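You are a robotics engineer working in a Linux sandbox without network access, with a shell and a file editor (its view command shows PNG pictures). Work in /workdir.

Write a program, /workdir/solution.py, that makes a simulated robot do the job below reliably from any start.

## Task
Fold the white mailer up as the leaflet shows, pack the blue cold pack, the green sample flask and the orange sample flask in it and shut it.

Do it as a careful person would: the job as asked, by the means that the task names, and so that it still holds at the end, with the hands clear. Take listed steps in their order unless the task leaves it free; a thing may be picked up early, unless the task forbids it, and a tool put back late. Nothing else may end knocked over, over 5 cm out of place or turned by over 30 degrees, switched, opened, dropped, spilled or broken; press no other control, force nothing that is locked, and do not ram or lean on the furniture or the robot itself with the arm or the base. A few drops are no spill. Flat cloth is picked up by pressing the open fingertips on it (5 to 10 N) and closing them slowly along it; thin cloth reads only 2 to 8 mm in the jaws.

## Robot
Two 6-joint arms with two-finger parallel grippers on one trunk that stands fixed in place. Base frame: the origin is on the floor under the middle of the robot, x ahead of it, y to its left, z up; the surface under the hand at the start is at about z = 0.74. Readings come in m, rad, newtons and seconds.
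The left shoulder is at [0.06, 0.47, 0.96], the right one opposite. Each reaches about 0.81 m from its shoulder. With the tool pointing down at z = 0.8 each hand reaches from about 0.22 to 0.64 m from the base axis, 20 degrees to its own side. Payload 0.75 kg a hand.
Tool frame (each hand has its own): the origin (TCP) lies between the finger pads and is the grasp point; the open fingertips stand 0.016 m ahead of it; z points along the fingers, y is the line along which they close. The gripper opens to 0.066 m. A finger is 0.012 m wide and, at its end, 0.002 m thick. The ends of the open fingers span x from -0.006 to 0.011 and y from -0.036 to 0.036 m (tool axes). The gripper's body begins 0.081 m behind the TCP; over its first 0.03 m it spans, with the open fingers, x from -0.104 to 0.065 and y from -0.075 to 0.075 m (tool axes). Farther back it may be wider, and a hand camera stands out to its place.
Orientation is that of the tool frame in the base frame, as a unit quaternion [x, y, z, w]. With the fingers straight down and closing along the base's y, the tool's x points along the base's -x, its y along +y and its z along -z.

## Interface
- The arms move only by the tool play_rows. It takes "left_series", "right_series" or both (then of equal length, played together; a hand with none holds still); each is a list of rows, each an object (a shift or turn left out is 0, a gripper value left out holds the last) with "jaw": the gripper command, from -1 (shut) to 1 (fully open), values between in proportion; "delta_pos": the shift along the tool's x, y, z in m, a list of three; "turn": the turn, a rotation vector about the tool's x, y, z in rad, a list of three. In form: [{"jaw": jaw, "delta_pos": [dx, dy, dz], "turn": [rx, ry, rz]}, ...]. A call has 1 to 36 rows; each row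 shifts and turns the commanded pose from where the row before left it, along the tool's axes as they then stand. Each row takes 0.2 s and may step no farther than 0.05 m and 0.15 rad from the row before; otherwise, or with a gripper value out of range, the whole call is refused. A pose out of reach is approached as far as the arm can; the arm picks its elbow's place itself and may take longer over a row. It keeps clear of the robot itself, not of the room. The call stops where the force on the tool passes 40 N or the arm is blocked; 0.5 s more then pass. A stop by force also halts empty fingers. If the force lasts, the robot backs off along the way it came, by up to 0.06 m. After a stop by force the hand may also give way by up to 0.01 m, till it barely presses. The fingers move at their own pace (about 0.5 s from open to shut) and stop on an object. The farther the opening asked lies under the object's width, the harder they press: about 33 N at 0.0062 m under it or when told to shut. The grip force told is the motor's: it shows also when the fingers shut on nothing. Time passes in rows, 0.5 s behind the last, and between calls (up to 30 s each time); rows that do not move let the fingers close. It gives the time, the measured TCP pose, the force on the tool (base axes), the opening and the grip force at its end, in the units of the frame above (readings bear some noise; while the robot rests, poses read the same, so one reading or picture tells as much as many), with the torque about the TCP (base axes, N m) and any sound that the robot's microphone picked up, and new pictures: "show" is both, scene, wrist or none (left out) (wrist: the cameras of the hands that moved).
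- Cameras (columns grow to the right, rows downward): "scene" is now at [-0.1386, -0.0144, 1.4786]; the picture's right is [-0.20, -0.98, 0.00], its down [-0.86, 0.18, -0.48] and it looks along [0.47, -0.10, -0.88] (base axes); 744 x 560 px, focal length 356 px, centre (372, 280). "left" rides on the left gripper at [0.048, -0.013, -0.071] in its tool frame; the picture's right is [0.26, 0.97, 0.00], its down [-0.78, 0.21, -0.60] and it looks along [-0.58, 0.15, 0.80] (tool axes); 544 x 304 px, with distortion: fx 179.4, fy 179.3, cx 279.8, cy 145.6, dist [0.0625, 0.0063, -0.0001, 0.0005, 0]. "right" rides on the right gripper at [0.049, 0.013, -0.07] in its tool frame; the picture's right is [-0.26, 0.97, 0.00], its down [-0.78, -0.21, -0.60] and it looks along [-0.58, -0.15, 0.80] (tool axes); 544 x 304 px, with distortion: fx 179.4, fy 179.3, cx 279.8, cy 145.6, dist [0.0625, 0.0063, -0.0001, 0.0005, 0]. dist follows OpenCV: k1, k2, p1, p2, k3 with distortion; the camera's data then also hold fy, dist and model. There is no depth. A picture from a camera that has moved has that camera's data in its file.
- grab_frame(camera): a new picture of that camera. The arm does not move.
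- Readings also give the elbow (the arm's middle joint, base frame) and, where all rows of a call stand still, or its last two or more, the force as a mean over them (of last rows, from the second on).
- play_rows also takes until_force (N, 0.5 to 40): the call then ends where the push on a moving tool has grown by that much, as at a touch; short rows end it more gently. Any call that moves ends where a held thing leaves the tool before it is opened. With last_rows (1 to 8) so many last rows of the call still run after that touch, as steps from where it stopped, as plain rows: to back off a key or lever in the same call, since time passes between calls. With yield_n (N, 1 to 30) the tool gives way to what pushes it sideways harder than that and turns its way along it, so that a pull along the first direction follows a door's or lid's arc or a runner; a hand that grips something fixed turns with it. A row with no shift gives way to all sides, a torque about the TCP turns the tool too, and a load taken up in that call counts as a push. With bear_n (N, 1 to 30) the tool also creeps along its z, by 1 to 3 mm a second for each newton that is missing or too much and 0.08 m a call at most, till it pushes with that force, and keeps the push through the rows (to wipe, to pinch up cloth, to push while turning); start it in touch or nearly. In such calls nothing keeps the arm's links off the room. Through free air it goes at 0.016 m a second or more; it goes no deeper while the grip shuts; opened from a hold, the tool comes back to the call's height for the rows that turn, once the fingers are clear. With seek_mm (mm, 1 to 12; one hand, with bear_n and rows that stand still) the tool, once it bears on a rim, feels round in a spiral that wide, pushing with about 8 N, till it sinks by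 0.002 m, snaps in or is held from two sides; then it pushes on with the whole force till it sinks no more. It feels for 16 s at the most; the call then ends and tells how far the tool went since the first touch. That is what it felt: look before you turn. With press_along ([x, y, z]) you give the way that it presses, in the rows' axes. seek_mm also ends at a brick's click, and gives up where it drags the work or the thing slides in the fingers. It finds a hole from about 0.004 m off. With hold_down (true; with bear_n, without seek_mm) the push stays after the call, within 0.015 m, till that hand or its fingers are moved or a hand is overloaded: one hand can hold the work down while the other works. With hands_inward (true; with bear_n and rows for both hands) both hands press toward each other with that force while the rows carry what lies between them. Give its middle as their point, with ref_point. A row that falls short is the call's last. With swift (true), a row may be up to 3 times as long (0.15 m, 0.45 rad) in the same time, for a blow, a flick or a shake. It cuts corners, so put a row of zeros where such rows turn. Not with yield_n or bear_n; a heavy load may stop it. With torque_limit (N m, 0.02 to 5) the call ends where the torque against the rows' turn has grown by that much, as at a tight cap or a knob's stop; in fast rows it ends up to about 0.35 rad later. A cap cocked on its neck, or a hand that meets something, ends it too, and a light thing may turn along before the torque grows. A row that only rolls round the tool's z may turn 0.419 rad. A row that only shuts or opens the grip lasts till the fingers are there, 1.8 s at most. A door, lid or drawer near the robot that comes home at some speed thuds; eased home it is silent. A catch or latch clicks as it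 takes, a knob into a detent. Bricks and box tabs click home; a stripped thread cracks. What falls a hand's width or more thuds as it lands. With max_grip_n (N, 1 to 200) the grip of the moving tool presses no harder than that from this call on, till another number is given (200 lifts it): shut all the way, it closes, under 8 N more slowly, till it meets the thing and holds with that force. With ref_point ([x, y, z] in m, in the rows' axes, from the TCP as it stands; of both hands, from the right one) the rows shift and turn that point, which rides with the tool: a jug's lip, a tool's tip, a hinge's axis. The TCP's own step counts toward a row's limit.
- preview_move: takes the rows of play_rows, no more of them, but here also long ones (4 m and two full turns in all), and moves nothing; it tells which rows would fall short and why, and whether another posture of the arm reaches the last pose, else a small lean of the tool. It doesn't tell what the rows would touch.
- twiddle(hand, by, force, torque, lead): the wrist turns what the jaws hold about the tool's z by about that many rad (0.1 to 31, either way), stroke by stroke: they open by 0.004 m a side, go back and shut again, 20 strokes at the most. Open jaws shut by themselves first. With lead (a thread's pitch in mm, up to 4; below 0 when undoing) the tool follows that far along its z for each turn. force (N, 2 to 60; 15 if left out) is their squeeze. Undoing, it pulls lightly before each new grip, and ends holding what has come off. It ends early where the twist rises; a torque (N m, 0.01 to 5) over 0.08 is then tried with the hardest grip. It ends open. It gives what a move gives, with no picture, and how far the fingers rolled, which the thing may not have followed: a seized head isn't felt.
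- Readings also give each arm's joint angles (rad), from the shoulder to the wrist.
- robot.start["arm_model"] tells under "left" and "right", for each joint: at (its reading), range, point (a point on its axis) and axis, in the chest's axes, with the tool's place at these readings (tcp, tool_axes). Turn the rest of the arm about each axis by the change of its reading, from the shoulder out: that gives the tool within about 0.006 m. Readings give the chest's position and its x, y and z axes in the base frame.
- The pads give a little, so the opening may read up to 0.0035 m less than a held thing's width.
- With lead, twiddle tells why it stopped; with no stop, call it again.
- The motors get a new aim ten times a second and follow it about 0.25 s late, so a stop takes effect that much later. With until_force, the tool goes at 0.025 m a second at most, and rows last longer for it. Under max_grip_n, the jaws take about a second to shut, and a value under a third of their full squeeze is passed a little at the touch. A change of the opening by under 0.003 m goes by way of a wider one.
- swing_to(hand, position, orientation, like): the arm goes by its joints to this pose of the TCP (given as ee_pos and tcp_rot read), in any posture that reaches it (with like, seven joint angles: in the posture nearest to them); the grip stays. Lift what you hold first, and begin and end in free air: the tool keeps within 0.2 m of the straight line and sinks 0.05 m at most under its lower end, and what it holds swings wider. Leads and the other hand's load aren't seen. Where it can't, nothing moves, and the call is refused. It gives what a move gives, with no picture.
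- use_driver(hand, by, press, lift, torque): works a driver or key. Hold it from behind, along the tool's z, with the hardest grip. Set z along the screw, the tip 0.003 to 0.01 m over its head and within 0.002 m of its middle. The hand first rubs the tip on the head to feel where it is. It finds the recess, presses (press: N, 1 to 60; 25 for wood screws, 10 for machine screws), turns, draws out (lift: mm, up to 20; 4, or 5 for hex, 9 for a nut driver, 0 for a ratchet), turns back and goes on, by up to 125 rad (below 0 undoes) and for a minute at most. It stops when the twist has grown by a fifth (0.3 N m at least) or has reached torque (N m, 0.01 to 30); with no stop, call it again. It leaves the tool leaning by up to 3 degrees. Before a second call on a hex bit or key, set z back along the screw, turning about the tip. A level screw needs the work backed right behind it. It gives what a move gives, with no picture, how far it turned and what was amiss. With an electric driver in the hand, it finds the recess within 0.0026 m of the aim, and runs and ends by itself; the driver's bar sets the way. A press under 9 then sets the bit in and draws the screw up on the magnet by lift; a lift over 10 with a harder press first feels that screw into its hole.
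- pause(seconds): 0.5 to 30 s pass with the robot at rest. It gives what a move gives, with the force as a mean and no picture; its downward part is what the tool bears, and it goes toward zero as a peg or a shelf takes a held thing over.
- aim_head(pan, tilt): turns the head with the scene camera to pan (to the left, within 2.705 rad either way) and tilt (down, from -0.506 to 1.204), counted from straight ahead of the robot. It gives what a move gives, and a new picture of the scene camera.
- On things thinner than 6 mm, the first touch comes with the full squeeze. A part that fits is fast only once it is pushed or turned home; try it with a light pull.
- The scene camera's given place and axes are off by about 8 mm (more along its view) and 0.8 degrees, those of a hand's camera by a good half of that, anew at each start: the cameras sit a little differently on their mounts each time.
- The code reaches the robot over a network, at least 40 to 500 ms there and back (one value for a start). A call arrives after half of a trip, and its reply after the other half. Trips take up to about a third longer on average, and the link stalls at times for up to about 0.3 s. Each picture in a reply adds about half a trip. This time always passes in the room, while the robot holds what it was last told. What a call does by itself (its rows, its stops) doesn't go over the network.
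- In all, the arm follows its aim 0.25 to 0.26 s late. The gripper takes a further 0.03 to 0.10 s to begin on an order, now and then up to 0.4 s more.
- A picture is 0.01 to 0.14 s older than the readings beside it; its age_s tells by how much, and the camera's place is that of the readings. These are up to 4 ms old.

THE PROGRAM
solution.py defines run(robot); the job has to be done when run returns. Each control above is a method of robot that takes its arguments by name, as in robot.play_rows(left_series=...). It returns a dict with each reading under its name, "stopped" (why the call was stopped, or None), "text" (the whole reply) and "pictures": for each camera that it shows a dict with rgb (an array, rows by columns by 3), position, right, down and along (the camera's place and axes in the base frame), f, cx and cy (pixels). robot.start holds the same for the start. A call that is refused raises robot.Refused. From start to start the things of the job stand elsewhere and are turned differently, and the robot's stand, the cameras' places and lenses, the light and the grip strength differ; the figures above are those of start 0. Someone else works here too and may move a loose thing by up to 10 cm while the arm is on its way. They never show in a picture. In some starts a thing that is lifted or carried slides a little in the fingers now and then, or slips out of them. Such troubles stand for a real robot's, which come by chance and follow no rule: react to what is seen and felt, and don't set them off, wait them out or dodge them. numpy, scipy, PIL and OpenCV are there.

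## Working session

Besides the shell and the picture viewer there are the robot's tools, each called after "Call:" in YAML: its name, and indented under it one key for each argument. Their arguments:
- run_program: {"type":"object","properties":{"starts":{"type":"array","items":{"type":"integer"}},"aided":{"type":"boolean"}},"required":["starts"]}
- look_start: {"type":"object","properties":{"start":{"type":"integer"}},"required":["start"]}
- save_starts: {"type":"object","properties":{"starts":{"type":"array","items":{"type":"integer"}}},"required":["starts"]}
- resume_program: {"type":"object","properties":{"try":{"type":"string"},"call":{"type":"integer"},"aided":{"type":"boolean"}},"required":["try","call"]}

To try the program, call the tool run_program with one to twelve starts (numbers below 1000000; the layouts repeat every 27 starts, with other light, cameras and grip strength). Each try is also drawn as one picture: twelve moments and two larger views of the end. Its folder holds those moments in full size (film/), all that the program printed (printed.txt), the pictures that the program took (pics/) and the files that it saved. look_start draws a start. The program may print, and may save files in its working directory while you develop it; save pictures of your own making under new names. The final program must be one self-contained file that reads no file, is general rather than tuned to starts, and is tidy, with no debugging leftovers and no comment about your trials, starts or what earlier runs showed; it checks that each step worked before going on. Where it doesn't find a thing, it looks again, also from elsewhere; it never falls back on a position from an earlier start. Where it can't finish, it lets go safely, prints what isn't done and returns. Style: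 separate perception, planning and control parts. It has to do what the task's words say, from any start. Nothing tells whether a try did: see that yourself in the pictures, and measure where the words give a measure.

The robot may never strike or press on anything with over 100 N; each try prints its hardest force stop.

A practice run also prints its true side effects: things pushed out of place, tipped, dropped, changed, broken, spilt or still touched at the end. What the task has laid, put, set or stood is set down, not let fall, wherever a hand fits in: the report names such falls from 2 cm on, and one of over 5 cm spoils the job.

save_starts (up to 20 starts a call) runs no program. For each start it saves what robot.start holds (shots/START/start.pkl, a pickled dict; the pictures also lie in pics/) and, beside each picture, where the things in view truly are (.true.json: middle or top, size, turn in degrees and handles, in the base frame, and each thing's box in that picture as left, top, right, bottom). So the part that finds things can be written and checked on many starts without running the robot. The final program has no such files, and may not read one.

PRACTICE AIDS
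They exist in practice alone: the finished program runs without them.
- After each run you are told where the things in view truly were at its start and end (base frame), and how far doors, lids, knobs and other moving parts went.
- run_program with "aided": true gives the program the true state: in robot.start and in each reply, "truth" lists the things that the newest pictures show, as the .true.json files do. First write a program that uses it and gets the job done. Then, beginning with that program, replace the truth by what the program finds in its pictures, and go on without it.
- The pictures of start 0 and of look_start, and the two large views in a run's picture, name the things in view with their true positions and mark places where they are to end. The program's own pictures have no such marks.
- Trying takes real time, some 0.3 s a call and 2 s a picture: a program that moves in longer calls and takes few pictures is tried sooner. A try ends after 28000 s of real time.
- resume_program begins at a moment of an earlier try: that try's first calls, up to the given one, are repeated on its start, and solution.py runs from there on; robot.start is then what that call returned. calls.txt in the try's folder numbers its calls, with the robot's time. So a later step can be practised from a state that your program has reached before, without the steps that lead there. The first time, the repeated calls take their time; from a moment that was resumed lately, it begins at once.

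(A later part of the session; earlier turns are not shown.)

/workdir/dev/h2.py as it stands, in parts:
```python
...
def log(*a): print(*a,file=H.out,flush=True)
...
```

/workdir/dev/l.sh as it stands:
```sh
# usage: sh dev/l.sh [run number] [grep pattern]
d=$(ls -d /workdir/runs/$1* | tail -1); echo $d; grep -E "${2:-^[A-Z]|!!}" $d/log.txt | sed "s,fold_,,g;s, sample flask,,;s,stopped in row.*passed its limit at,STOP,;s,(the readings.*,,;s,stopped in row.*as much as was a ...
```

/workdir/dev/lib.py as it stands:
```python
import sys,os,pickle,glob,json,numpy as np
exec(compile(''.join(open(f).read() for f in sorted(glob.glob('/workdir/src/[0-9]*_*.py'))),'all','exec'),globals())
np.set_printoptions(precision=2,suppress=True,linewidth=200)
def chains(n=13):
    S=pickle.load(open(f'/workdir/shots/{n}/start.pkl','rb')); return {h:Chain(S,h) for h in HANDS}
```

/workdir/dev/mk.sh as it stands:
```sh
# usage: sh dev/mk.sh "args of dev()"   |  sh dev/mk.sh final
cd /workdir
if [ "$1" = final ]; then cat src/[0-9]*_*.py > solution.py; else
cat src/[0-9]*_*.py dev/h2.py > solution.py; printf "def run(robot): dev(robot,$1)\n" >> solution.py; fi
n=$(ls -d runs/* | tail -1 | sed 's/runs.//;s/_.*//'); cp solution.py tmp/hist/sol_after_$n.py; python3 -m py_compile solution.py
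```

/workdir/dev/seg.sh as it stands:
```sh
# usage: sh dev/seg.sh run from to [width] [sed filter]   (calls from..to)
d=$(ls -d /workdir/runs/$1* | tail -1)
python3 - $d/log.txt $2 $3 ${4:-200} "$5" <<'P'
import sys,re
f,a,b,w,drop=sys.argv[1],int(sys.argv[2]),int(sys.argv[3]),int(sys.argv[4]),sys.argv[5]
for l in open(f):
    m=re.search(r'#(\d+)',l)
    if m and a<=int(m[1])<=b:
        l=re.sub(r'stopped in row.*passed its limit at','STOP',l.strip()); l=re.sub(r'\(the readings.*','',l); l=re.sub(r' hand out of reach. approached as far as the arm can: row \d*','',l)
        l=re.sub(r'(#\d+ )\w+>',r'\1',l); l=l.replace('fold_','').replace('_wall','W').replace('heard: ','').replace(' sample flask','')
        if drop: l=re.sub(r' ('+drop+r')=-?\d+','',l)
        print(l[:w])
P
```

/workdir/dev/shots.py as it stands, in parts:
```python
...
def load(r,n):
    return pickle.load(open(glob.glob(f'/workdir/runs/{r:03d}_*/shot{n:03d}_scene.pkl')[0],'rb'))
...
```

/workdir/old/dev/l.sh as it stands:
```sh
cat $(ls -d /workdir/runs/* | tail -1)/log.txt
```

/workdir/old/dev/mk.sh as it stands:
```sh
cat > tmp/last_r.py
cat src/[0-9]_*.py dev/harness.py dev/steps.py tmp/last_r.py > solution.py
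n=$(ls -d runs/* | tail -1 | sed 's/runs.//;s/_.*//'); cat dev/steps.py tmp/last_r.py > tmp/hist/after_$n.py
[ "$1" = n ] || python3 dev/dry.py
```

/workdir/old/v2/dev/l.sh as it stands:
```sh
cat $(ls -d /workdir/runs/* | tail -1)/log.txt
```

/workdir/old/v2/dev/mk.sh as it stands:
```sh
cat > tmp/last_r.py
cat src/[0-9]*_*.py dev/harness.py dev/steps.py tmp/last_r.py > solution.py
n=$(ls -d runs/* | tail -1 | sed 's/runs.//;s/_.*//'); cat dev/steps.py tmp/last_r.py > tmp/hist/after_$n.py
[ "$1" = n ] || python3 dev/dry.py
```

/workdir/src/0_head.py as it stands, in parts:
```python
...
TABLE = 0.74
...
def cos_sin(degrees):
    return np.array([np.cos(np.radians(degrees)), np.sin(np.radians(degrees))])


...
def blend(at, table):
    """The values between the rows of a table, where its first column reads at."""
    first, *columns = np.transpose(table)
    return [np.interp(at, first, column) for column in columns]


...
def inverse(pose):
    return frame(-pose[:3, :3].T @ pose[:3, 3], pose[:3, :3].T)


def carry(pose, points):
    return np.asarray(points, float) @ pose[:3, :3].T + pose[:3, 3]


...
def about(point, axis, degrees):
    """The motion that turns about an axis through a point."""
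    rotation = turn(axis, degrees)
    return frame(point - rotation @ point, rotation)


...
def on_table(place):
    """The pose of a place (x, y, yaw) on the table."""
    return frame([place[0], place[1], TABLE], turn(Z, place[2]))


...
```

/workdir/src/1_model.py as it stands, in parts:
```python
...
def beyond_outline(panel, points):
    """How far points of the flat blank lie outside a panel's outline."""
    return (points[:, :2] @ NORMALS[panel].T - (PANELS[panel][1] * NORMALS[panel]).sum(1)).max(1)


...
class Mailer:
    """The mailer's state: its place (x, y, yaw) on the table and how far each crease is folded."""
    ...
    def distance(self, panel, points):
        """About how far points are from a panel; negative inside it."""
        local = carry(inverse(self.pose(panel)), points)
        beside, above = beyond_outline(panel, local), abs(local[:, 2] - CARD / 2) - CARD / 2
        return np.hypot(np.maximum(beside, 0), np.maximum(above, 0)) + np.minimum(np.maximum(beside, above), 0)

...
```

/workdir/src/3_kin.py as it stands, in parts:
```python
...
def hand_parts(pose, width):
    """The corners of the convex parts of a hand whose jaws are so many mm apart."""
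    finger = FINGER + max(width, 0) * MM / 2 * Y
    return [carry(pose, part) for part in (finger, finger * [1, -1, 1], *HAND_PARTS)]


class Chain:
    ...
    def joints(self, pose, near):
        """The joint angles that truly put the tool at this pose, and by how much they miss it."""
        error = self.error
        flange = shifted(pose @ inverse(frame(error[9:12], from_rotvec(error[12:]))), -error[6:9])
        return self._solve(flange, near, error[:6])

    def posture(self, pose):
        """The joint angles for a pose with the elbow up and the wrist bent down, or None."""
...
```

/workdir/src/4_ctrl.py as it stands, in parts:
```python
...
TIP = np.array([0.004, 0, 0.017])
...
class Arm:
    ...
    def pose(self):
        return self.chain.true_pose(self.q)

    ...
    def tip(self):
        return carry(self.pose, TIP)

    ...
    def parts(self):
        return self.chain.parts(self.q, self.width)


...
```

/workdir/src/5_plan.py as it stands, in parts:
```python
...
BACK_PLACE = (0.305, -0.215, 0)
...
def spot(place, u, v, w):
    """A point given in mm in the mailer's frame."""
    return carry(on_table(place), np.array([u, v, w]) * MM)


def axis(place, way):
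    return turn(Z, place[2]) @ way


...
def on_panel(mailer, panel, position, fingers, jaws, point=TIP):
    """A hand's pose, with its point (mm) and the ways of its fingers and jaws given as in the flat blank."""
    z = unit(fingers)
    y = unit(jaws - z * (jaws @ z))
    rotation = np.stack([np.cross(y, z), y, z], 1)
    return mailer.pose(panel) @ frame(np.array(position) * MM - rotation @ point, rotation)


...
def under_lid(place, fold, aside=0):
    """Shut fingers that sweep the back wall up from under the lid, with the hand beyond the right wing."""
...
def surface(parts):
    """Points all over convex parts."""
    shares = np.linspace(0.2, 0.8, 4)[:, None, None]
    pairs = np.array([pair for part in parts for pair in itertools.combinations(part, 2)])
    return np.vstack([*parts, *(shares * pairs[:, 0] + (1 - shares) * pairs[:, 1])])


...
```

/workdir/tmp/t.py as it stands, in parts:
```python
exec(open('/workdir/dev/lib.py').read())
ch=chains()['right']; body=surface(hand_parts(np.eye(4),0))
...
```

```bash
cd /workdir; cat > dev/mis.py <<'E'
import re,glob,sys,collections,numpy as np
D=collections.defaultdict(list)
for pat in sys.argv[1:]:
  for f in glob.glob(f'/workdir/runs/{pat}*/log.txt'):
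    for l in open(f):
        m=re.match(r'L #(\d+) t\d+ (\S*) .* mis ([\d. ]+)\|',l)
        if m:
            errs=[abs(int(a)-int(b)) for a,b in re.findall(r'=(-?\d+)/(-?\d+)',l)]
            D[m[2]].append((float(m[3].split()[0]),max(errs+[0])))
for k,v in D.items():
    g=[a for a,e in v if e<15]; b=[(a,e) for a,e in v if e>=15]
    print(k.replace('fold_',''),len(v),'good med %.3f max %.3f'%(np.median(g or [0]),max(g or [0])),'bad',sorted(b)[:5])
E
python3 dev/mis.py 100_ 102_
```

```text
back>take_handle>bring_blank 60 good med 0.000 max 0.009 bad []
back>take_handle 12 good med 0.000 max 0.004 bad []
back>slide_by_handle 23 good med 0.000 max 0.002 bad []
back 40 good med 0.000 max 0.061 bad [(0.008, 60), (0.011, 59), (0.017, 56), (0.022, 58), (0.022, 63)]
front>slide_by_handle 16 good med 0.001 max 0.045 bad []
front>settle_front 16 good med 0.001 max 0.034 bad [(0.0, 15), (0.0, 15), (0.0, 16), (0.0, 16), (0.0, 17)]
left_wall>slide_by_front 18 good med 0.003 max 0.011 bad []
left_wall>check_ears 8 good med 0.000 max 0.000 bad [(0.0, 16), (0.0, 18), (0.0, 19), (0.0, 19), (0.0, 20)]
left_wall 28 good med 0.003 max 0.006 bad [(0.007, 37), (0.007, 46), (0.008, 44), (0.009, 46), (0.009, 46)]
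left_wall>roll_wall 14 good med 0.000 max 0.000 bad []
left_wall>roll_wall>check_wall 13 good med 0.000 max 0.000 bad [(0.0, 47), (0.0, 50), (0.0, 50)]
 51 good med 0.001 max 0.091 bad [(0.0, 16), (0.0, 18), (0.0, 20), (0.0, 25), (0.001, 15)]
left_wall>take_front>settle_front 23 good med 0.000 max 0.001 bad [(0.0, 33), (0.01, 27)]
right_wall>take_wall 12 good med 0.000 max 0.016 bad []
right_wall>slide_by_wall 14 good med 0.000 max 0.012 bad []
right_wall>check_ears 5 good med 0.000 max 0.000 bad []
right_wall 5 good med 0.000 max 0.000 bad []
right_wall>roll_wall 8 good med 0.000 max 0.000 bad []
right_wall>roll_wall>check_wall 10 good med 0.000 max 0.000 bad [(0.0, 15)]
pack>bring_box 25 good med 0.000 max 0.006 bad []
pack>bring_box>take_wall 13 good med 0.000 max 0.002 bad []
pack>bring_box>slide_by_wall 13 good med 0.000 max 0.006 bad []
pack>set_in 28 good med 0.001 max 0.025 bad []
wings>bring_box 6 good med 0.005 max 0.015 bad []
wings 18 good med 0.007 max 0.017 bad []
shut 12 good med 0.004 max 0.011 bad []
shut>crease_flap 6 good med 0.011 max 0.021 bad []
take_handle>bring_blank 57 good med 0.000 max 0.002 bad []
take_handle 11 good med 0.000 max 0.001 bad []
left_wall>raise_left_wall>check_ears 17 good med 0.000 max 0.000 bad [(0.0, 15), (0.0, 16), (0.0, 18), (0.0, 18), (0.0, 20)]
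left_wall>take_front 21 good med 0.004 max 0.006 bad [(0.007, 20)]
left_wall>raise_left_wall>slide_by_front 14 good med 0.000 max 0.003 bad []
left_wall>raise_left_wall 10 good med 0.001 max 0.002 bad []
left_wall>lock_wall>check_wall 8 good med 0.000 max 0.000 bad [(0.0, 50), (0.0, 50)]
right_wall>raise_right_wall>slide_by_wall 6 good med 0.000 max 0.001 bad []
right_wall>raise_right_wall>check_ears 3 good med 0.000 max 0.000 bad []
right_wall>raise_right_wall 3 good med 0.000 max 0.000 bad []
right_wall>lock_wall>check_wall 4 good med 0.000 max 0.000 bad []
```

```bash
cd /workdir; cat src/2b_track.py | sed -n 150,200p; ls runs/102_start15/ | head -50 | tr '\n' ' '; ls runs/102_start15/film | tr '\n' ' '; ls runs/102_start15/pics | sed -n 30,60p | tr '\n' ' '
```

```text
    @staticmethod
    def misfit(evidence, inside):
        missing = (evidence[grown(inside, -2)] < -0.5).sum()
        extra = (grown(evidence > 0.5, -1) & grown(inside, 25) & ~grown(inside, 2)).sum()
        return (missing + extra) / max((evidence[inside > 0] > 0.5).sum(), 1)

    def _fit_rims(self, view, evidence, build, state, first, spread, reach):
        """Move the state so that the panels' visible rims fall on the picture's edges."""
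        mailer, eye = build(state), view.pose[:3, 3]
        facing = {panel: np.sign(carry(inverse(mailer.pose(panel)), eye)[2]) for panel in PANELS}

        def rims(mailer, lift=1.0):
            return np.vstack([carry(mailer.pose(panel), RIMS[panel][0] + lift * facing[panel] * CARD / 2 * Z)
                              for panel in PANELS])

        outward = np.vstack([RIMS[panel][1] @ mailer.pose(panel)[:3, :3].T for panel in PANELS])
        upward = np.vstack([np.tile(mailer.pose(panel)[:3, 2], (len(RIMS[panel][0]), 1)) for panel in PANELS])
        points, tangents = rims(mailer), np.cross(outward, upward)
        pixels, normals = image_normals(view, points, tangents, outward)
        away = unit(np.cross(tangents, points - eye))
        away *= np.sign((away * outward).sum(1))[:, None]
        facing_us = abs((unit(points - eye) * upward).sum(1)) > 0.12
        visible = (mailer.first_hits(eye, points - 5 * MM * away) > 0.96) & (mailer.first_hits(eye, points) > 0.992)
        behind = np.minimum(*(mailer.first_hits(eye, points + step * MM * away) for step in (5, 11)))

        offsets = np.arange(-reach - 3, reach + 3.1, 0.5)
        lines = pixels[:, None] + offsets[:, None] * normals[:, None]
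        pale, kind = sample(view.pale, lines), np.nan_to_num(sample(evidence, lines))
        drop = np.nan_to_num(pale[:, 4:-8] - pale[:, 8:-4])
        on_card, beyond = kind[:, :-12] > 0.3, kind[:, 12:]
        alone = np.isinf(behind)
        strength = np.where(alone[:, None], drop * (beyond < -0.3), abs(drop) * (beyond > 0.3)) * on_card
        offset, strength = best_offsets(strength, offsets[6:-6], reach)
        trust = np.where(alone, 1, 0.4 * (behind > 1.012)) * (visible & facing_us & (strength > 0.06 * self.palette.white.min()))
        edges, lift = pixels + offset[:, None] * normals, np.where(alone, 1, 0)[:, None]

        def misses(state):
            mailer = build(state)
            return ((edges - view.project(lift * rims(mailer) + (1 - lift) * rims(mailer, 0))) * normals).sum(1)

        slopes = np.stack([misses(state) - misses(state + step) for step in np.diag(spread) * 0.01], 1) * 100
        for _ in range(4):
            miss = misses(state)
            weight = trust / (max(0.5, reach / 4) ** 2 + miss ** 2) / 4
            pull = slopes.T @ (weight * miss) - (state - first) / spread
            state = state + spread * np.linalg.solve(slopes.T @ (weight[:, None] * slopes) + np.eye(len(state)), pull)
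        return state
calls.txt ck028.pkl ck046.pkl ck097.pkl ck114.pkl ck132.pkl film film.png key028.pkl key046.pkl key097.pkl key114.pkl key132.pkl log.txt pics printed.txt shot003_scene.pkl shot004_scene.pkl shot006_left.pkl shot008_left.pkl shot010_left.pkl shot012_left.pkl shot014_left.pkl shot017_right.pkl shot019_right.pkl shot021_right.pkl shot023_right.pkl shot025_right.pkl shot027_scene.pkl shot029_scene.pkl shot031_left.pkl shot036_scene.pkl shot037_scene.pkl shot038_scene.pkl shot040_right.pkl shot045_scene.pkl shot047_scene.pkl shot049_scene.pkl shot052_scene.pkl shot054_scene.pkl shot056_scene.pkl shot057_scene.pkl shot058_scene.pkl shot059_scene.pkl shot060_scene.pkl shot061_scene.pkl shot062_scene.pkl shot063_scene.pkl shot064_scene.pkl shot074_scene.pkl 00_0s.png 01_83s.png 02_120s.png 03_163s.png 04_199s.png 05_282s.png 06_332s.png 07_401s.png 08_433s.png 09_486s.png 10_510s.png 11_563s.png 032_right.png 035_scene.json 035_scene.png 037_scene.json 037_scene.png 039_left.json 039_left.png 046_scene.json 046_scene.png 047_scene.json 047_scene.png 048_scene.json 048_scene.png 050_right.json 050_right.png 057_scene.json 057_scene.png 059_scene.json 059_scene.png 061_scene.json 061_scene.png 064_scene.json 064_scene.png 066_scene.json 066_scene.png 068_scene.json 068_scene.png 069_scene.json 069_scene.png 070_scene.json 070_scene.png 
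```

```bash
cd /workdir; for s in 0 1 5 10 14; do sh dev/l.sh 102_start$s '^T|STOP|^L.* fold_back |S END' 150 | head -14; done
```

```text
/workdir/runs/102_start0
L #98 t151 back (303 -207 0.6) err (-3 1 0.5) B=67/9 lid=12/-2 mis 0.022 | Lo=0 Li=39
T #98 TROUBLE back: the back wall did not rise
L #121 t190 back (299 -216 -2.7) err (1 1 -0.0) B=91/91 lid=7/8 mis 0.0 | Lt=6 Li=42
L #131 t206 back (281 -218 -7.1) err (1 1 -0.3) B=89/91 lid=-4/-6 LBe=-35/-34 RBe=-33/-34 mis 0.0 | Lt=5 Li=42
T #366 TROUBLE pack>set_in: the orange does not go into the box
T #385 TROUBLE pack>pick_up>pinch>check_grip: the right hand has no proper hold of the orange
S END ck#471 t826 real 1154 (354 -84 0.2) LFe=90 LBe=90 Lo=90 Lt=93 Li=87 Rt=92 Lw=103
/workdir/runs/102_start15
T #69 TROUBLE take_handle: the finger did not get under the blank's end
L #107 t199 back (301 -204 0.2) err (-4 1 1.5) B=70/2 lid=11/-1 mis 0.034 | Lo=1 Lt=16
L #113 t210 back (301 -204 0.1) err (-5 2 1.5) B=79/2 lid=-4/-1 LBe=-24/1 RBe=-31/-0 mis 0.057 | Lo=1 Lt=16
T #149 TROUBLE leftW>raise_leftW>check_ears: a left ear is not folded in
T #180 TROUBLE leftW>raise_leftW>check_ears: a left ear is not folded in
T #211 TROUBLE leftW>raise_leftW>check_ears: a left ear is not folded in
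T #242 TROUBLE leftW>raise_leftW>check_ears: a left ear is not folded in
T #273 TROUBLE leftW>raise_leftW>check_ears: a left ear is not folded in
T FAILED fold the left wall over its ears a left ear is not folded in
/workdir/runs/102_start5
L #88 t162 back (302 -206 0.6) err (-3 0 0.2) B=65/9 lid=11/-2 mis 0.017 | Lo=0 Li=39
T #88 TROUBLE back: the back wall did not rise
L #125 t231 back (297 -205 -1.5) err (-0 0 -0.6) B=89/89 lid=7/8 mis 0.001 | Li=40
L #135 t249 back (282 -208 -4.3) err (0 -0 -0.4) B=90/92 lid=-5/-6 LBe=-35/-35 RBe=-34/-35 mis 0.001 | Lt=9 Li=40
T #210 TROUBLE leftW>lockW>checkW: the left wall has sprung back
T #230 TROUBLE leftW>rollW: the left wall does not roll over
T #248 TROUBLE leftW>rollW: the left wall does not roll over
T #258 TROUBLE leftW>take_front>pinch>check_grip: the right hand has no proper hold of the front wall
T #278 TROUBLE leftW>rollW: the left wall does not roll over
T FAILED fold the left wall over its ears the left wall does not roll over
/workdir/runs/102_start10
L #100 t172 back (297 -206 -1.3) err (-2 0 0.5) B=91/92 lid=8/8 mis 0.0 | Lo=0 Li=39
L #110 t189 back (276 -209 -5.1) err (-2 -0 0.3) B=88/92 lid=-4/-7 LBe=-37/-36 RBe=-34/-36 mis 0.0 | Lo=-0 Li=40
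S END ck#426 t761 real 1043 (358 -86 0.1) LFe=90 LBe=90 Lo=90 Lt=92 Li=88 Rt=90 Lw=103
/workdir/runs/102_start14
L #80 t168 back (299 -205 -0.4) err (-2 1 0.7) B=67/2 lid=15/-1 mis 0.039 | Lo=1 Li=39
T #80 TROUBLE back: the back wall did not rise
L #104 t221 back (300 -223 -1.8) err (0 1 0.3) B=72/3 lid=9/-2 mis 0.038 | Lt=2 Li=43
L #110 t235 back (300 -225 -1.9) err (0 0 0.1) B=8/3 lid=-10/-2 LBe=-12/1 RBe=-3/0 mis 0.061 0.058 0.001 0.001 | Lt=3 Li=43
T #110 TROUBLE back: the back wall does not stay up
L #132 t283 back (299 -216 -1.8) err (1 1 -0.2) B=69/9 lid=6/-2 mis 0.026 | LBe=1 Lt=4 Li=44
T #132 TROUBLE back: the back wall did not rise
L #154 t330 back (292 -210 -4.7) err (0 0 -0.0) B=93/90 lid=3/8 mis 0.001 | LBe=-2 Lt=7 Li=43
L #164 t350 back (274 -214 -8.4) err (1 0 -0.3) B=91/93 lid=-7/-8 LBe=-37/-37 RBe=-33/-37 mis 0.002 | Lt=4 Li=42
T #239 TROUBLE leftW>lockW>checkW: the left wall has sprung back
T #257 TROUBLE leftW>rollW: the left wall does not roll over
T #277 TROUBLE leftW>rollW: the left wall does not roll over
T #295 TROUBLE leftW>rollW: the left wall does not roll over
```

```bash
cd /workdir; sh dev/mk.sh "watch=('fold_back',),n=1,tries=1"; grep -n pause runs/102_start15/calls.txt | head -5
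```

```text
28:28 70.5 s pause
46:46 98.9 s pause
97:97 180.9 s pause
114:114 213.1 s pause
132:132 244.2 s pause
```

Call:
resume_program:
  try: "102_start15"
  call: 97
  aided: true

```text
start 15: the program ran to its end; ended at 213 s after 18 calls; force stops 0; side effects: sample box left inner is still touched; picture: runs/103_start15/film.png
truly, at the start (base frame, m): white mailer middle [0.259, -0.212, 0.741], turned -75.0 degrees; blue cold pack middle [0.411, 0.067, 0.748], turned -23.0 degrees; white mailer inside top [0.263, -0.211, 0.743], turned -75.0 degrees; green sample flask middle [0.589, 0.0, 0.749], turned -82.0 degrees; orange sample flask middle [0.558, -0.398, 0.749], turned -108.0 degrees; white mailer left lid wing middle [0.416, -0.058, 0.741], turned to 0.0 degrees (shut 90.0, open 0.0); white mailer left back ear middle [0.322, -0.076, 0.741], turned to 0.0 degrees (shut 90.0, open 0.0); white mailer left inner wall middle [0.206, -0.007, 0.741], turned to 0.0 degrees (shut 90.0, open 0.0); white mailer left wall top middle [0.216, -0.046, 0.741], turned to 0.0 degrees (shut 90.0, open 0.0); white mailer left outer wall middle [0.226, -0.085, 0.741], turned to -0.0 degrees (shut 90.0, open 0.0); white mailer lid middle [0.444, -0.164, 0.741], turned to -0.0 degrees (shut 90.0, open 0.0); white mailer back wall middle [0.353, -0.188, 0.741], turned to -0.0 degrees (shut 90.0, open 0.0); white mailer tuck flap middle [0.533, -0.141, 0.741], turned to -0.0 degrees (shut 90.0, open 0.0); white mailer right outer wall middle [0.292, -0.339, 0.741], turned to -0.0 degrees (shut 90.0, open 0.0); white mailer right back ear middle [0.38, -0.301, 0.741], turned to 0.0 degrees (shut 90.0, open 0.0); white mailer right wall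 top middle [0.302, -0.379, 0.741], turned to 0.0 degrees (shut 90.0, open 0.0)
truly, at the end (base frame, m): white mailer middle [0.311, -0.202, 0.741], turned -91.0 degrees; blue cold pack middle [0.42, 0.113, 0.748], turned -23.0 degrees; white mailer inside top [0.315, -0.202, 0.743], turned -91.0 degrees; green sample flask middle [0.589, 0.0, 0.749], turned -82.0 degrees; orange sample flask middle [0.481, -0.457, 0.749], turned -108.0 degrees; white mailer left inner wall middle [0.313, -0.004, 0.776], turned to 27.1 degrees (shut 90.0, open 0.0); white mailer left wall top middle [0.313, -0.031, 0.746], turned to 20.3 degrees (shut 90.0, open 0.0); white mailer back wall middle [0.408, -0.203, 0.744], turned to 3.2 degrees (shut 90.0, open 0.0); white mailer left outer wall middle [0.313, -0.071, 0.743], turned to 2.6 degrees (shut 90.0, open 0.0); white mailer lid middle [0.503, -0.204, 0.748], turned to -1.4 degrees (shut 90.0, open 0.0); white mailer right back ear middle [0.405, -0.32, 0.743], turned to -0.1 degrees (shut 90.0, open 0.0); white mailer left back ear middle [0.407, -0.087, 0.744], turned to 1.3 degrees (shut 90.0, open 0.0); white mailer left front ear middle [0.217, -0.085, 0.742], turned to 1.1 degrees (shut 90.0, open 0.0); white mailer right lid wing middle [0.501, -0.314, 0.748], turned to 0.4 degrees (shut 90.0, open 0.0); white mailer right outer wall middle [0.31, -0.333, 0.742], turned to 0.0 degrees (shut 90.0, open 0.0); white mailer left lid wing middle [0.503, -0.094, 0.748], turned to 0.2 degrees (shut 90.0, open 0.0)
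truly, parts that move: white mailer left lid wing turns from 90 (shut) to 0 (open) degrees: 0 at the start, 0 to 0.2 on the way, 0.2 at the end; white mailer left back ear turns from 90 (shut) to 0 (open) degrees: 0 at the start, 0 to 2.5 on the way, 1.3 at the end; white mailer left inner wall turns from 90 (shut) to 0 (open) degrees: 0 at the start, -0.1 to 31 on the way, 27.1 at the end; white mailer left wall top turns from 90 (shut) to 0 (open) degrees: 0 at the start, 0 to 23.9 on the way, 20.3 at the end; white mailer left outer wall turns from 90 (shut) to 0 (open) degrees: -0 at the start, -0 to 12.4 on the way, 2.6 at the end; white mailer lid turns from 90 (shut) to 0 (open) degrees: -0 at the start, -1.4 to 12.3 on the way, -1.4 at the end; white mailer back wall turns from 90 (shut) to 0 (open) degrees: -0 at the start, -1.1 to 22.3 on the way, 3.2 at the end; white mailer tuck flap turns from 90 (shut) to 0 (open) degrees: -0 at the start, -0 to 1.6 on the way, 1.6 at the end
```

```bash
cd /workdir; sh dev/seg.sh 103_start15 98 107 210 'Lt|Li|LBe|RBe|LFe'; ls runs/103_start15/pics | grep png | tr '\n' ' '; cat > dev/sheet.py <<'E'
import sys,glob,pickle,cv2,numpy as np
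# usage: python3 dev/sheet.py run x0 y0 x1 y1 scale n1 n2 ...   -> tmp/sheet.png
d=sorted(glob.glob(f'/workdir/runs/{sys.argv[1]}*'))[-1]; x0,y0,x1,y1=map(int,sys.argv[2:6]); k=float(sys.argv[6]); ims=[]
for n in sys.argv[7:]:
    for f in sorted(glob.glob(f'{d}/shot{int(n):03d}_*.pkl'))[:1]:
        im=np.ascontiguousarray(pickle.load(open(f,'rb'))['pic']['rgb'][y0:y1,x0:x1,::-1]); im=cv2.resize(im,None,fx=k,fy=k,interpolation=cv2.INTER_CUBIC)
        cv2.putText(im,n,(5,18),0,.6,(0,0,255),2); ims.append(im)
c=3 if len(ims)>4 else 2 if len(ims)>1 else 1
while len(ims)%c: ims.append(ims[0]*0)
cv2.imwrite('/workdir/tmp/sheet.png',np.vstack([np.hstack(ims[i:i+c]) for i in range(0,len(ims),c)]))
E
python3 dev/sheet.py 103_start15 250 130 560 400 1.5 101 102 103 104
```

```text
#98 slide_by_handle L5 [-3 197 43] e[2 -1 2] F[-5 5 4] w1.8 (309 -208 -0.3) Lo=9
L #99 t181 back>slide_by_handle (308 -207 0.5) err (-2 0 1.0) Lo=11/9/18/21 mis 0.0 |
#100 travel R13 [280 -156 91] e[1 -1 -1] F[-6 1 4] w0.0 (310 -208 -0.5) Lo=9
#101 back L3 [-14 197 77] e[-4 1 0] F[4 -8 -6] w1.9 (298 -206 -0.0) tilt 15 Lo=8
#102 back R5 [288 -61 51] e[2 -8 -1] F[14 -4 -7] w0.0 (301 -203 0.2) tilt 14 Lo=12 Rw=2
#103 back L3 [-3 197 36] e[0 6 -5] F[-5 7 4] w1.8 (305 -201 -1.1) tilt 9 B=7 Lo=9 lid=5 Rw=2
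#104 back R6 [239 -47 151] e[-2 2 -6] F[17 1 -6] w0.0 (304 -200 -1.4) tilt 13 B=22 Lo=8 lid=12 flap=2
#105 back R6 [138 -43 205] e[-1 3 -2] F[11 2 -4] w0.0 (305 -203 -0.8) B=3 Lo=3
#106 back R6 [42 -33 155] e[-1 1 0] F[9 2 -4] w0.0 (305 -203 -0.7) B=3 Lo=3
L #107 t198 back (301 -202 0.5) err (-4 1 1.2) B=71/3 lid=9/-1 mis 0.031 | Lo=3
122_scene.png 123_scene.png 124_scene.png 125_scene.png 126_scene.png 127_scene.png 128_scene.png 129_scene.png 130_scene.png 131_scene.png 132_scene.png 133_scene.png 134_scene.png 135_scene.png 136_scene.png 137_scene.png 139_scene.png 
```

View /workdir/tmp/sheet.png

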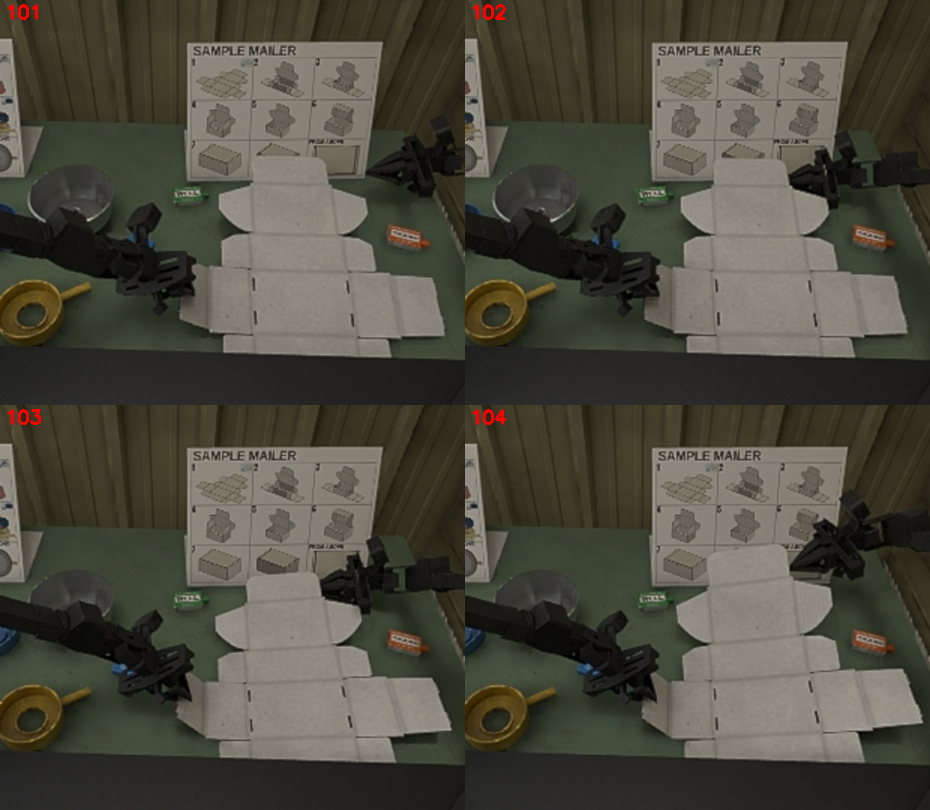

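```bash
cd /workdir; cat > dev/pan.py <<'E'
import sys; exec(open('/workdir/dev/lib.py').read())
# usage: python3 dev/pan.py run 'panel|panel' n...  : true centres of panels (mm, base minus table), gauged
d=sorted(glob.glob(f'/workdir/runs/{sys.argv[1]}*'))[-1]
for n in sys.argv[3:]:
    s=pickle.load(open(glob.glob(f'{d}/shot{int(n):03d}_*.pkl')[0],'rb')); G=s['gauge'] if s['gauge'] is not None else np.eye(4); P=inverse(on_table(s['mailer'][0]))
    o=[]
    for t in s['truth']:
        nm=t['name'].replace('white mailer','').strip() or 'floor'
        if re.fullmatch(sys.argv[2],nm): o.append(f"{nm}{(carry(P@G,t['centre'])*1e3).round().astype(int)}")
    print(n,*sorted(o),*[f"{h[0]}{(carry(P@a[0],TIP)*1e3).round().astype(int)}" for h,a in s['arms'].items()])
E
python3 dev/pan.py 103_start15 'floor|tuck flap|lid|.* lid wing|.* inner wall|front wall' 102 103 104; grep -l "under_lid\|fold_back" runs/09[5-9]*/log.txt | head -20; grep -h "fold_back R6" runs/09[0-9]*/log.txt | grep tilt | cut -c1-130 | head -20
```

```text
102 floor[-6  5 30] left inner wall[-19 201  76] lid[180   5  74] right lid wing[ 180 -105   75] tuck flap[269   6  95] l[-21 198  77] r[280 -57  51]
103 floor[-3  7 21] left inner wall[  2 204  37] lid[186   3  41] right lid wing[ 182 -105   60] tuck flap[276   4  59] l[ -1 203  36] r[280 -57  51]
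104 floor[-4  8 34] left inner wall[  2 204  36] left lid wing[174 123  71] lid[170  16  97] right lid wing[165 -91 123] tuck flap[244  25 150] l[ -1 203  36] r[234 -48 151]
runs/097_start13/log.txt
runs/097_start5/log.txt
runs/098_start5/log.txt
 #82 fold_back R6 [238 -49 146] e[1 -2 -4] F[13 1 -8] w0.0 (299 -206 -1.2) tilt 8 B=27 LFe=5 Lo=4 Lt=12 Li=41 lid=11 Rw=4
 #83 fold_back R6 [145 -47 197] e[4 -2 0] F[10 0 -6] w0.0 (299 -207 -1.1) tilt 4 B=58 LFe=4 LBe=-2 Lo=4 Lt=10 Li=40 lid=10 Rw=4
```

```bash
cd /workdir; cat > tmp/t.py <<'E'
exec(open('/workdir/dev/lib.py').read())
ch=chains()['right']; parts=hand_parts(np.eye(4),0); body=surface(parts[2:]); 
fing=np.array([a+(b-a)*s for p in parts[:2] for a in p[:4] for b in p[4:] for s in np.linspace(0,1,14)])
def ul(place,fold,holds):
    radius,v,slant,inw=blend(fold,holds)
    m=Mailer(place,{"back":fold}); jaws=m.pose("back")[:3,:3].T@axis(place,-X); c,s=cos_sin(inw)
    return on_panel(m,"back",(59+radius,v,-6),np.r_[-s,c*cos_sin(slant)],jaws)
def states(pose):
    out=''
    for roll,lid in ((0,8),(7,10),(14,12)):
        T=about(spot(BACK_PLACE,0,170,0),X,-roll)
        def loc(B,pts): return carry(inverse(T@Mailer(BACK_PLACE,{'back':B,'lid':lid}).pose('lid'))@pose,pts)
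        def h(B):
            L=loc(B,fing); ins=(beyond_outline('flap',L)<0)|(beyond_outline('lid',L)<0)|(beyond_outline('right wing',L)<0)
            return L[ins,2].max() if ins.any() else L[:,2].min()
        try: B=optimize.brentq(h,-30,125)
        except Exception: out+=' | -'; continue
        L=loc(B,fing); ins=(beyond_outline('flap',L)<0)|(beyond_outline('lid',L)<0)|(beyond_outline('right wing',L)<0); c=L[ins][np.argmax(L[ins,2])]*1e3 if ins.any() else np.zeros(3); t=loc(B,TIP)*1e3
        m=Mailer(BACK_PLACE,{'back':B,'lid':lid}); cl=m.distance('right wing',carry(inverse(T)@pose,body)).min()*1e3
        out+=f' | B{B:.0f} touch({c[0]:.0f},{c[1]:.0f}) tip({t[0]:.0f},{t[1]:.0f}) wing {cl:.0f}'
    return out
for holds in ([(15,225,-50,-10,0),(20,225,-50,-10,0),(60,225,-50,10,0),(85,190,-38,35,0),(105,130,-28,55,0)],
  [(15, 225, -50, -12, 1), (22, 228, -42, -12, 12), (32, 230, -26, -4, 24), (45, 230, -16, 10, 24),(60, 226, -14, 22, 24), (85, 196, -20, 38, 22), (105, 140, -26, 55, 22)],):
  print()
  for fold in (15,22,32,45,60,72,85,100):
    p=ul(BACK_PLACE,fold,holds); q=ch.joints(p,ch.posture(under_lid(BACK_PLACE,fold)))[0]; print(fold,f'q1 {q[1]:.2f} q4 {q[4]:.2f} tab {(carry(p,body)[:,2].min()-TABLE)*1e3:.0f}',states(p))
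E
python3 tmp/t.py
```

```text
15 q1 1.11 q4 1.43 tab 9  | B15 touch(276,-76) tip(282,-50) wing -1 | B4 touch(271,-73) tip(279,-55) wing 2 | B-5 touch(268,-76) tip(278,-56) wing 1
22 q1 1.03 q4 1.44 tab 33  | B22 touch(278,-76) tip(282,-50) wing 5 | B12 touch(269,-77) tip(275,-58) wing 2 | B1 touch(267,-73) tip(272,-63) wing 0
32 q1 0.96 q4 1.52 tab 61  | B31 touch(282,-73) tip(282,-50) wing 13 | B20 touch(270,-72) tip(271,-62) wing 3 | B11 touch(260,-77) tip(262,-71) wing 9
45 q1 0.87 q4 1.63 tab 93  | B43 touch(287,-75) tip(283,-50) wing 16 | B33 touch(267,-73) tip(266,-67) wing 7 | B23 touch(246,-80) tip(250,-81) wing 18
60 q1 0.76 q4 1.75 tab 124  | B56 touch(290,-72) tip(284,-50) wing 23 | B49 touch(264,-73) tip(261,-72) wing 14 | B43 touch(232,-106) tip(237,-90) wing 28
72 q1 0.76 q4 1.89 tab 125  | B67 touch(278,-73) tip(267,-44) wing 13 | B63 touch(247,-80) tip(242,-67) wing 14 | B59 touch(217,-145) tip(215,-86) wing 34
85 q1 0.74 q4 1.96 tab 125  | B79 touch(254,-40) tip(249,-38) wing 7 | B77 touch(227,-62) tip(223,-60) wing 19 | B76 touch(198,-81) tip(194,-78) wing 35
100 q1 0.76 q4 1.91 tab 96  | B95 touch(200,-33) tip(204,-31) wing 21 | B97 touch(175,-49) tip(179,-47) wing 27 | B102 touch(147,-61) tip(151,-60) wing 45

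15 q1 1.10 q4 1.41 tab 12  | B15 touch(276,-75) tip(282,-50) wing -0 | B4 touch(271,-73) tip(278,-55) wing -0 | B-5 touch(268,-76) tip(278,-56) wing -1
22 q1 1.09 q4 1.51 tab 46  | B24 touch(288,-76) tip(283,-42) wing 11 | B13 touch(276,-74) tip(278,-50) wing 3 | B3 touch(270,-75) tip(274,-55) wing 6
32 q1 1.12 q4 1.70 tab 82  | B33 touch(307,-70) tip(285,-26) wing 35 | B24 touch(286,-73) tip(276,-39) wing 19 | B15 touch(271,-75) tip(267,-48) wing 10
45 q1 1.02 q4 1.80 tab 114  | B44 touch(314,-64) tip(287,-16) wing 41 | B37 touch(289,-76) tip(272,-34) wing 21 | B29 touch(266,-77) tip(258,-49) wing 13
60 q1 0.86 q4 1.86 tab 149  | B56 touch(316,-57) tip(285,-14) wing 53 | B51 touch(286,-72) tip(265,-36) wing 28 | B45 touch(253,-73) tip(245,-55) wing 23
72 q1 0.72 q4 1.84 tab 160  | B66 touch(275,-17) tip(271,-17) wing 42 | B63 touch(253,-40) tip(248,-40) wing 27 | B59 touch(228,-61) tip(224,-60) wing 21
85 q1 0.59 q4 1.78 tab 164  | B79 touch(260,-19) tip(255,-20) wing 37 | B77 touch(236,-42) tip(231,-42) wing 28 | B76 touch(209,-62) tip(204,-62) wing 24
100 q1 0.52 q4 1.64 tab 142  | B95 touch(211,-29) tip(213,-24) wing 40 | B96 touch(186,-46) tip(189,-42) wing 21 | B100 touch(159,-60) tip(162,-56) wing 26
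```

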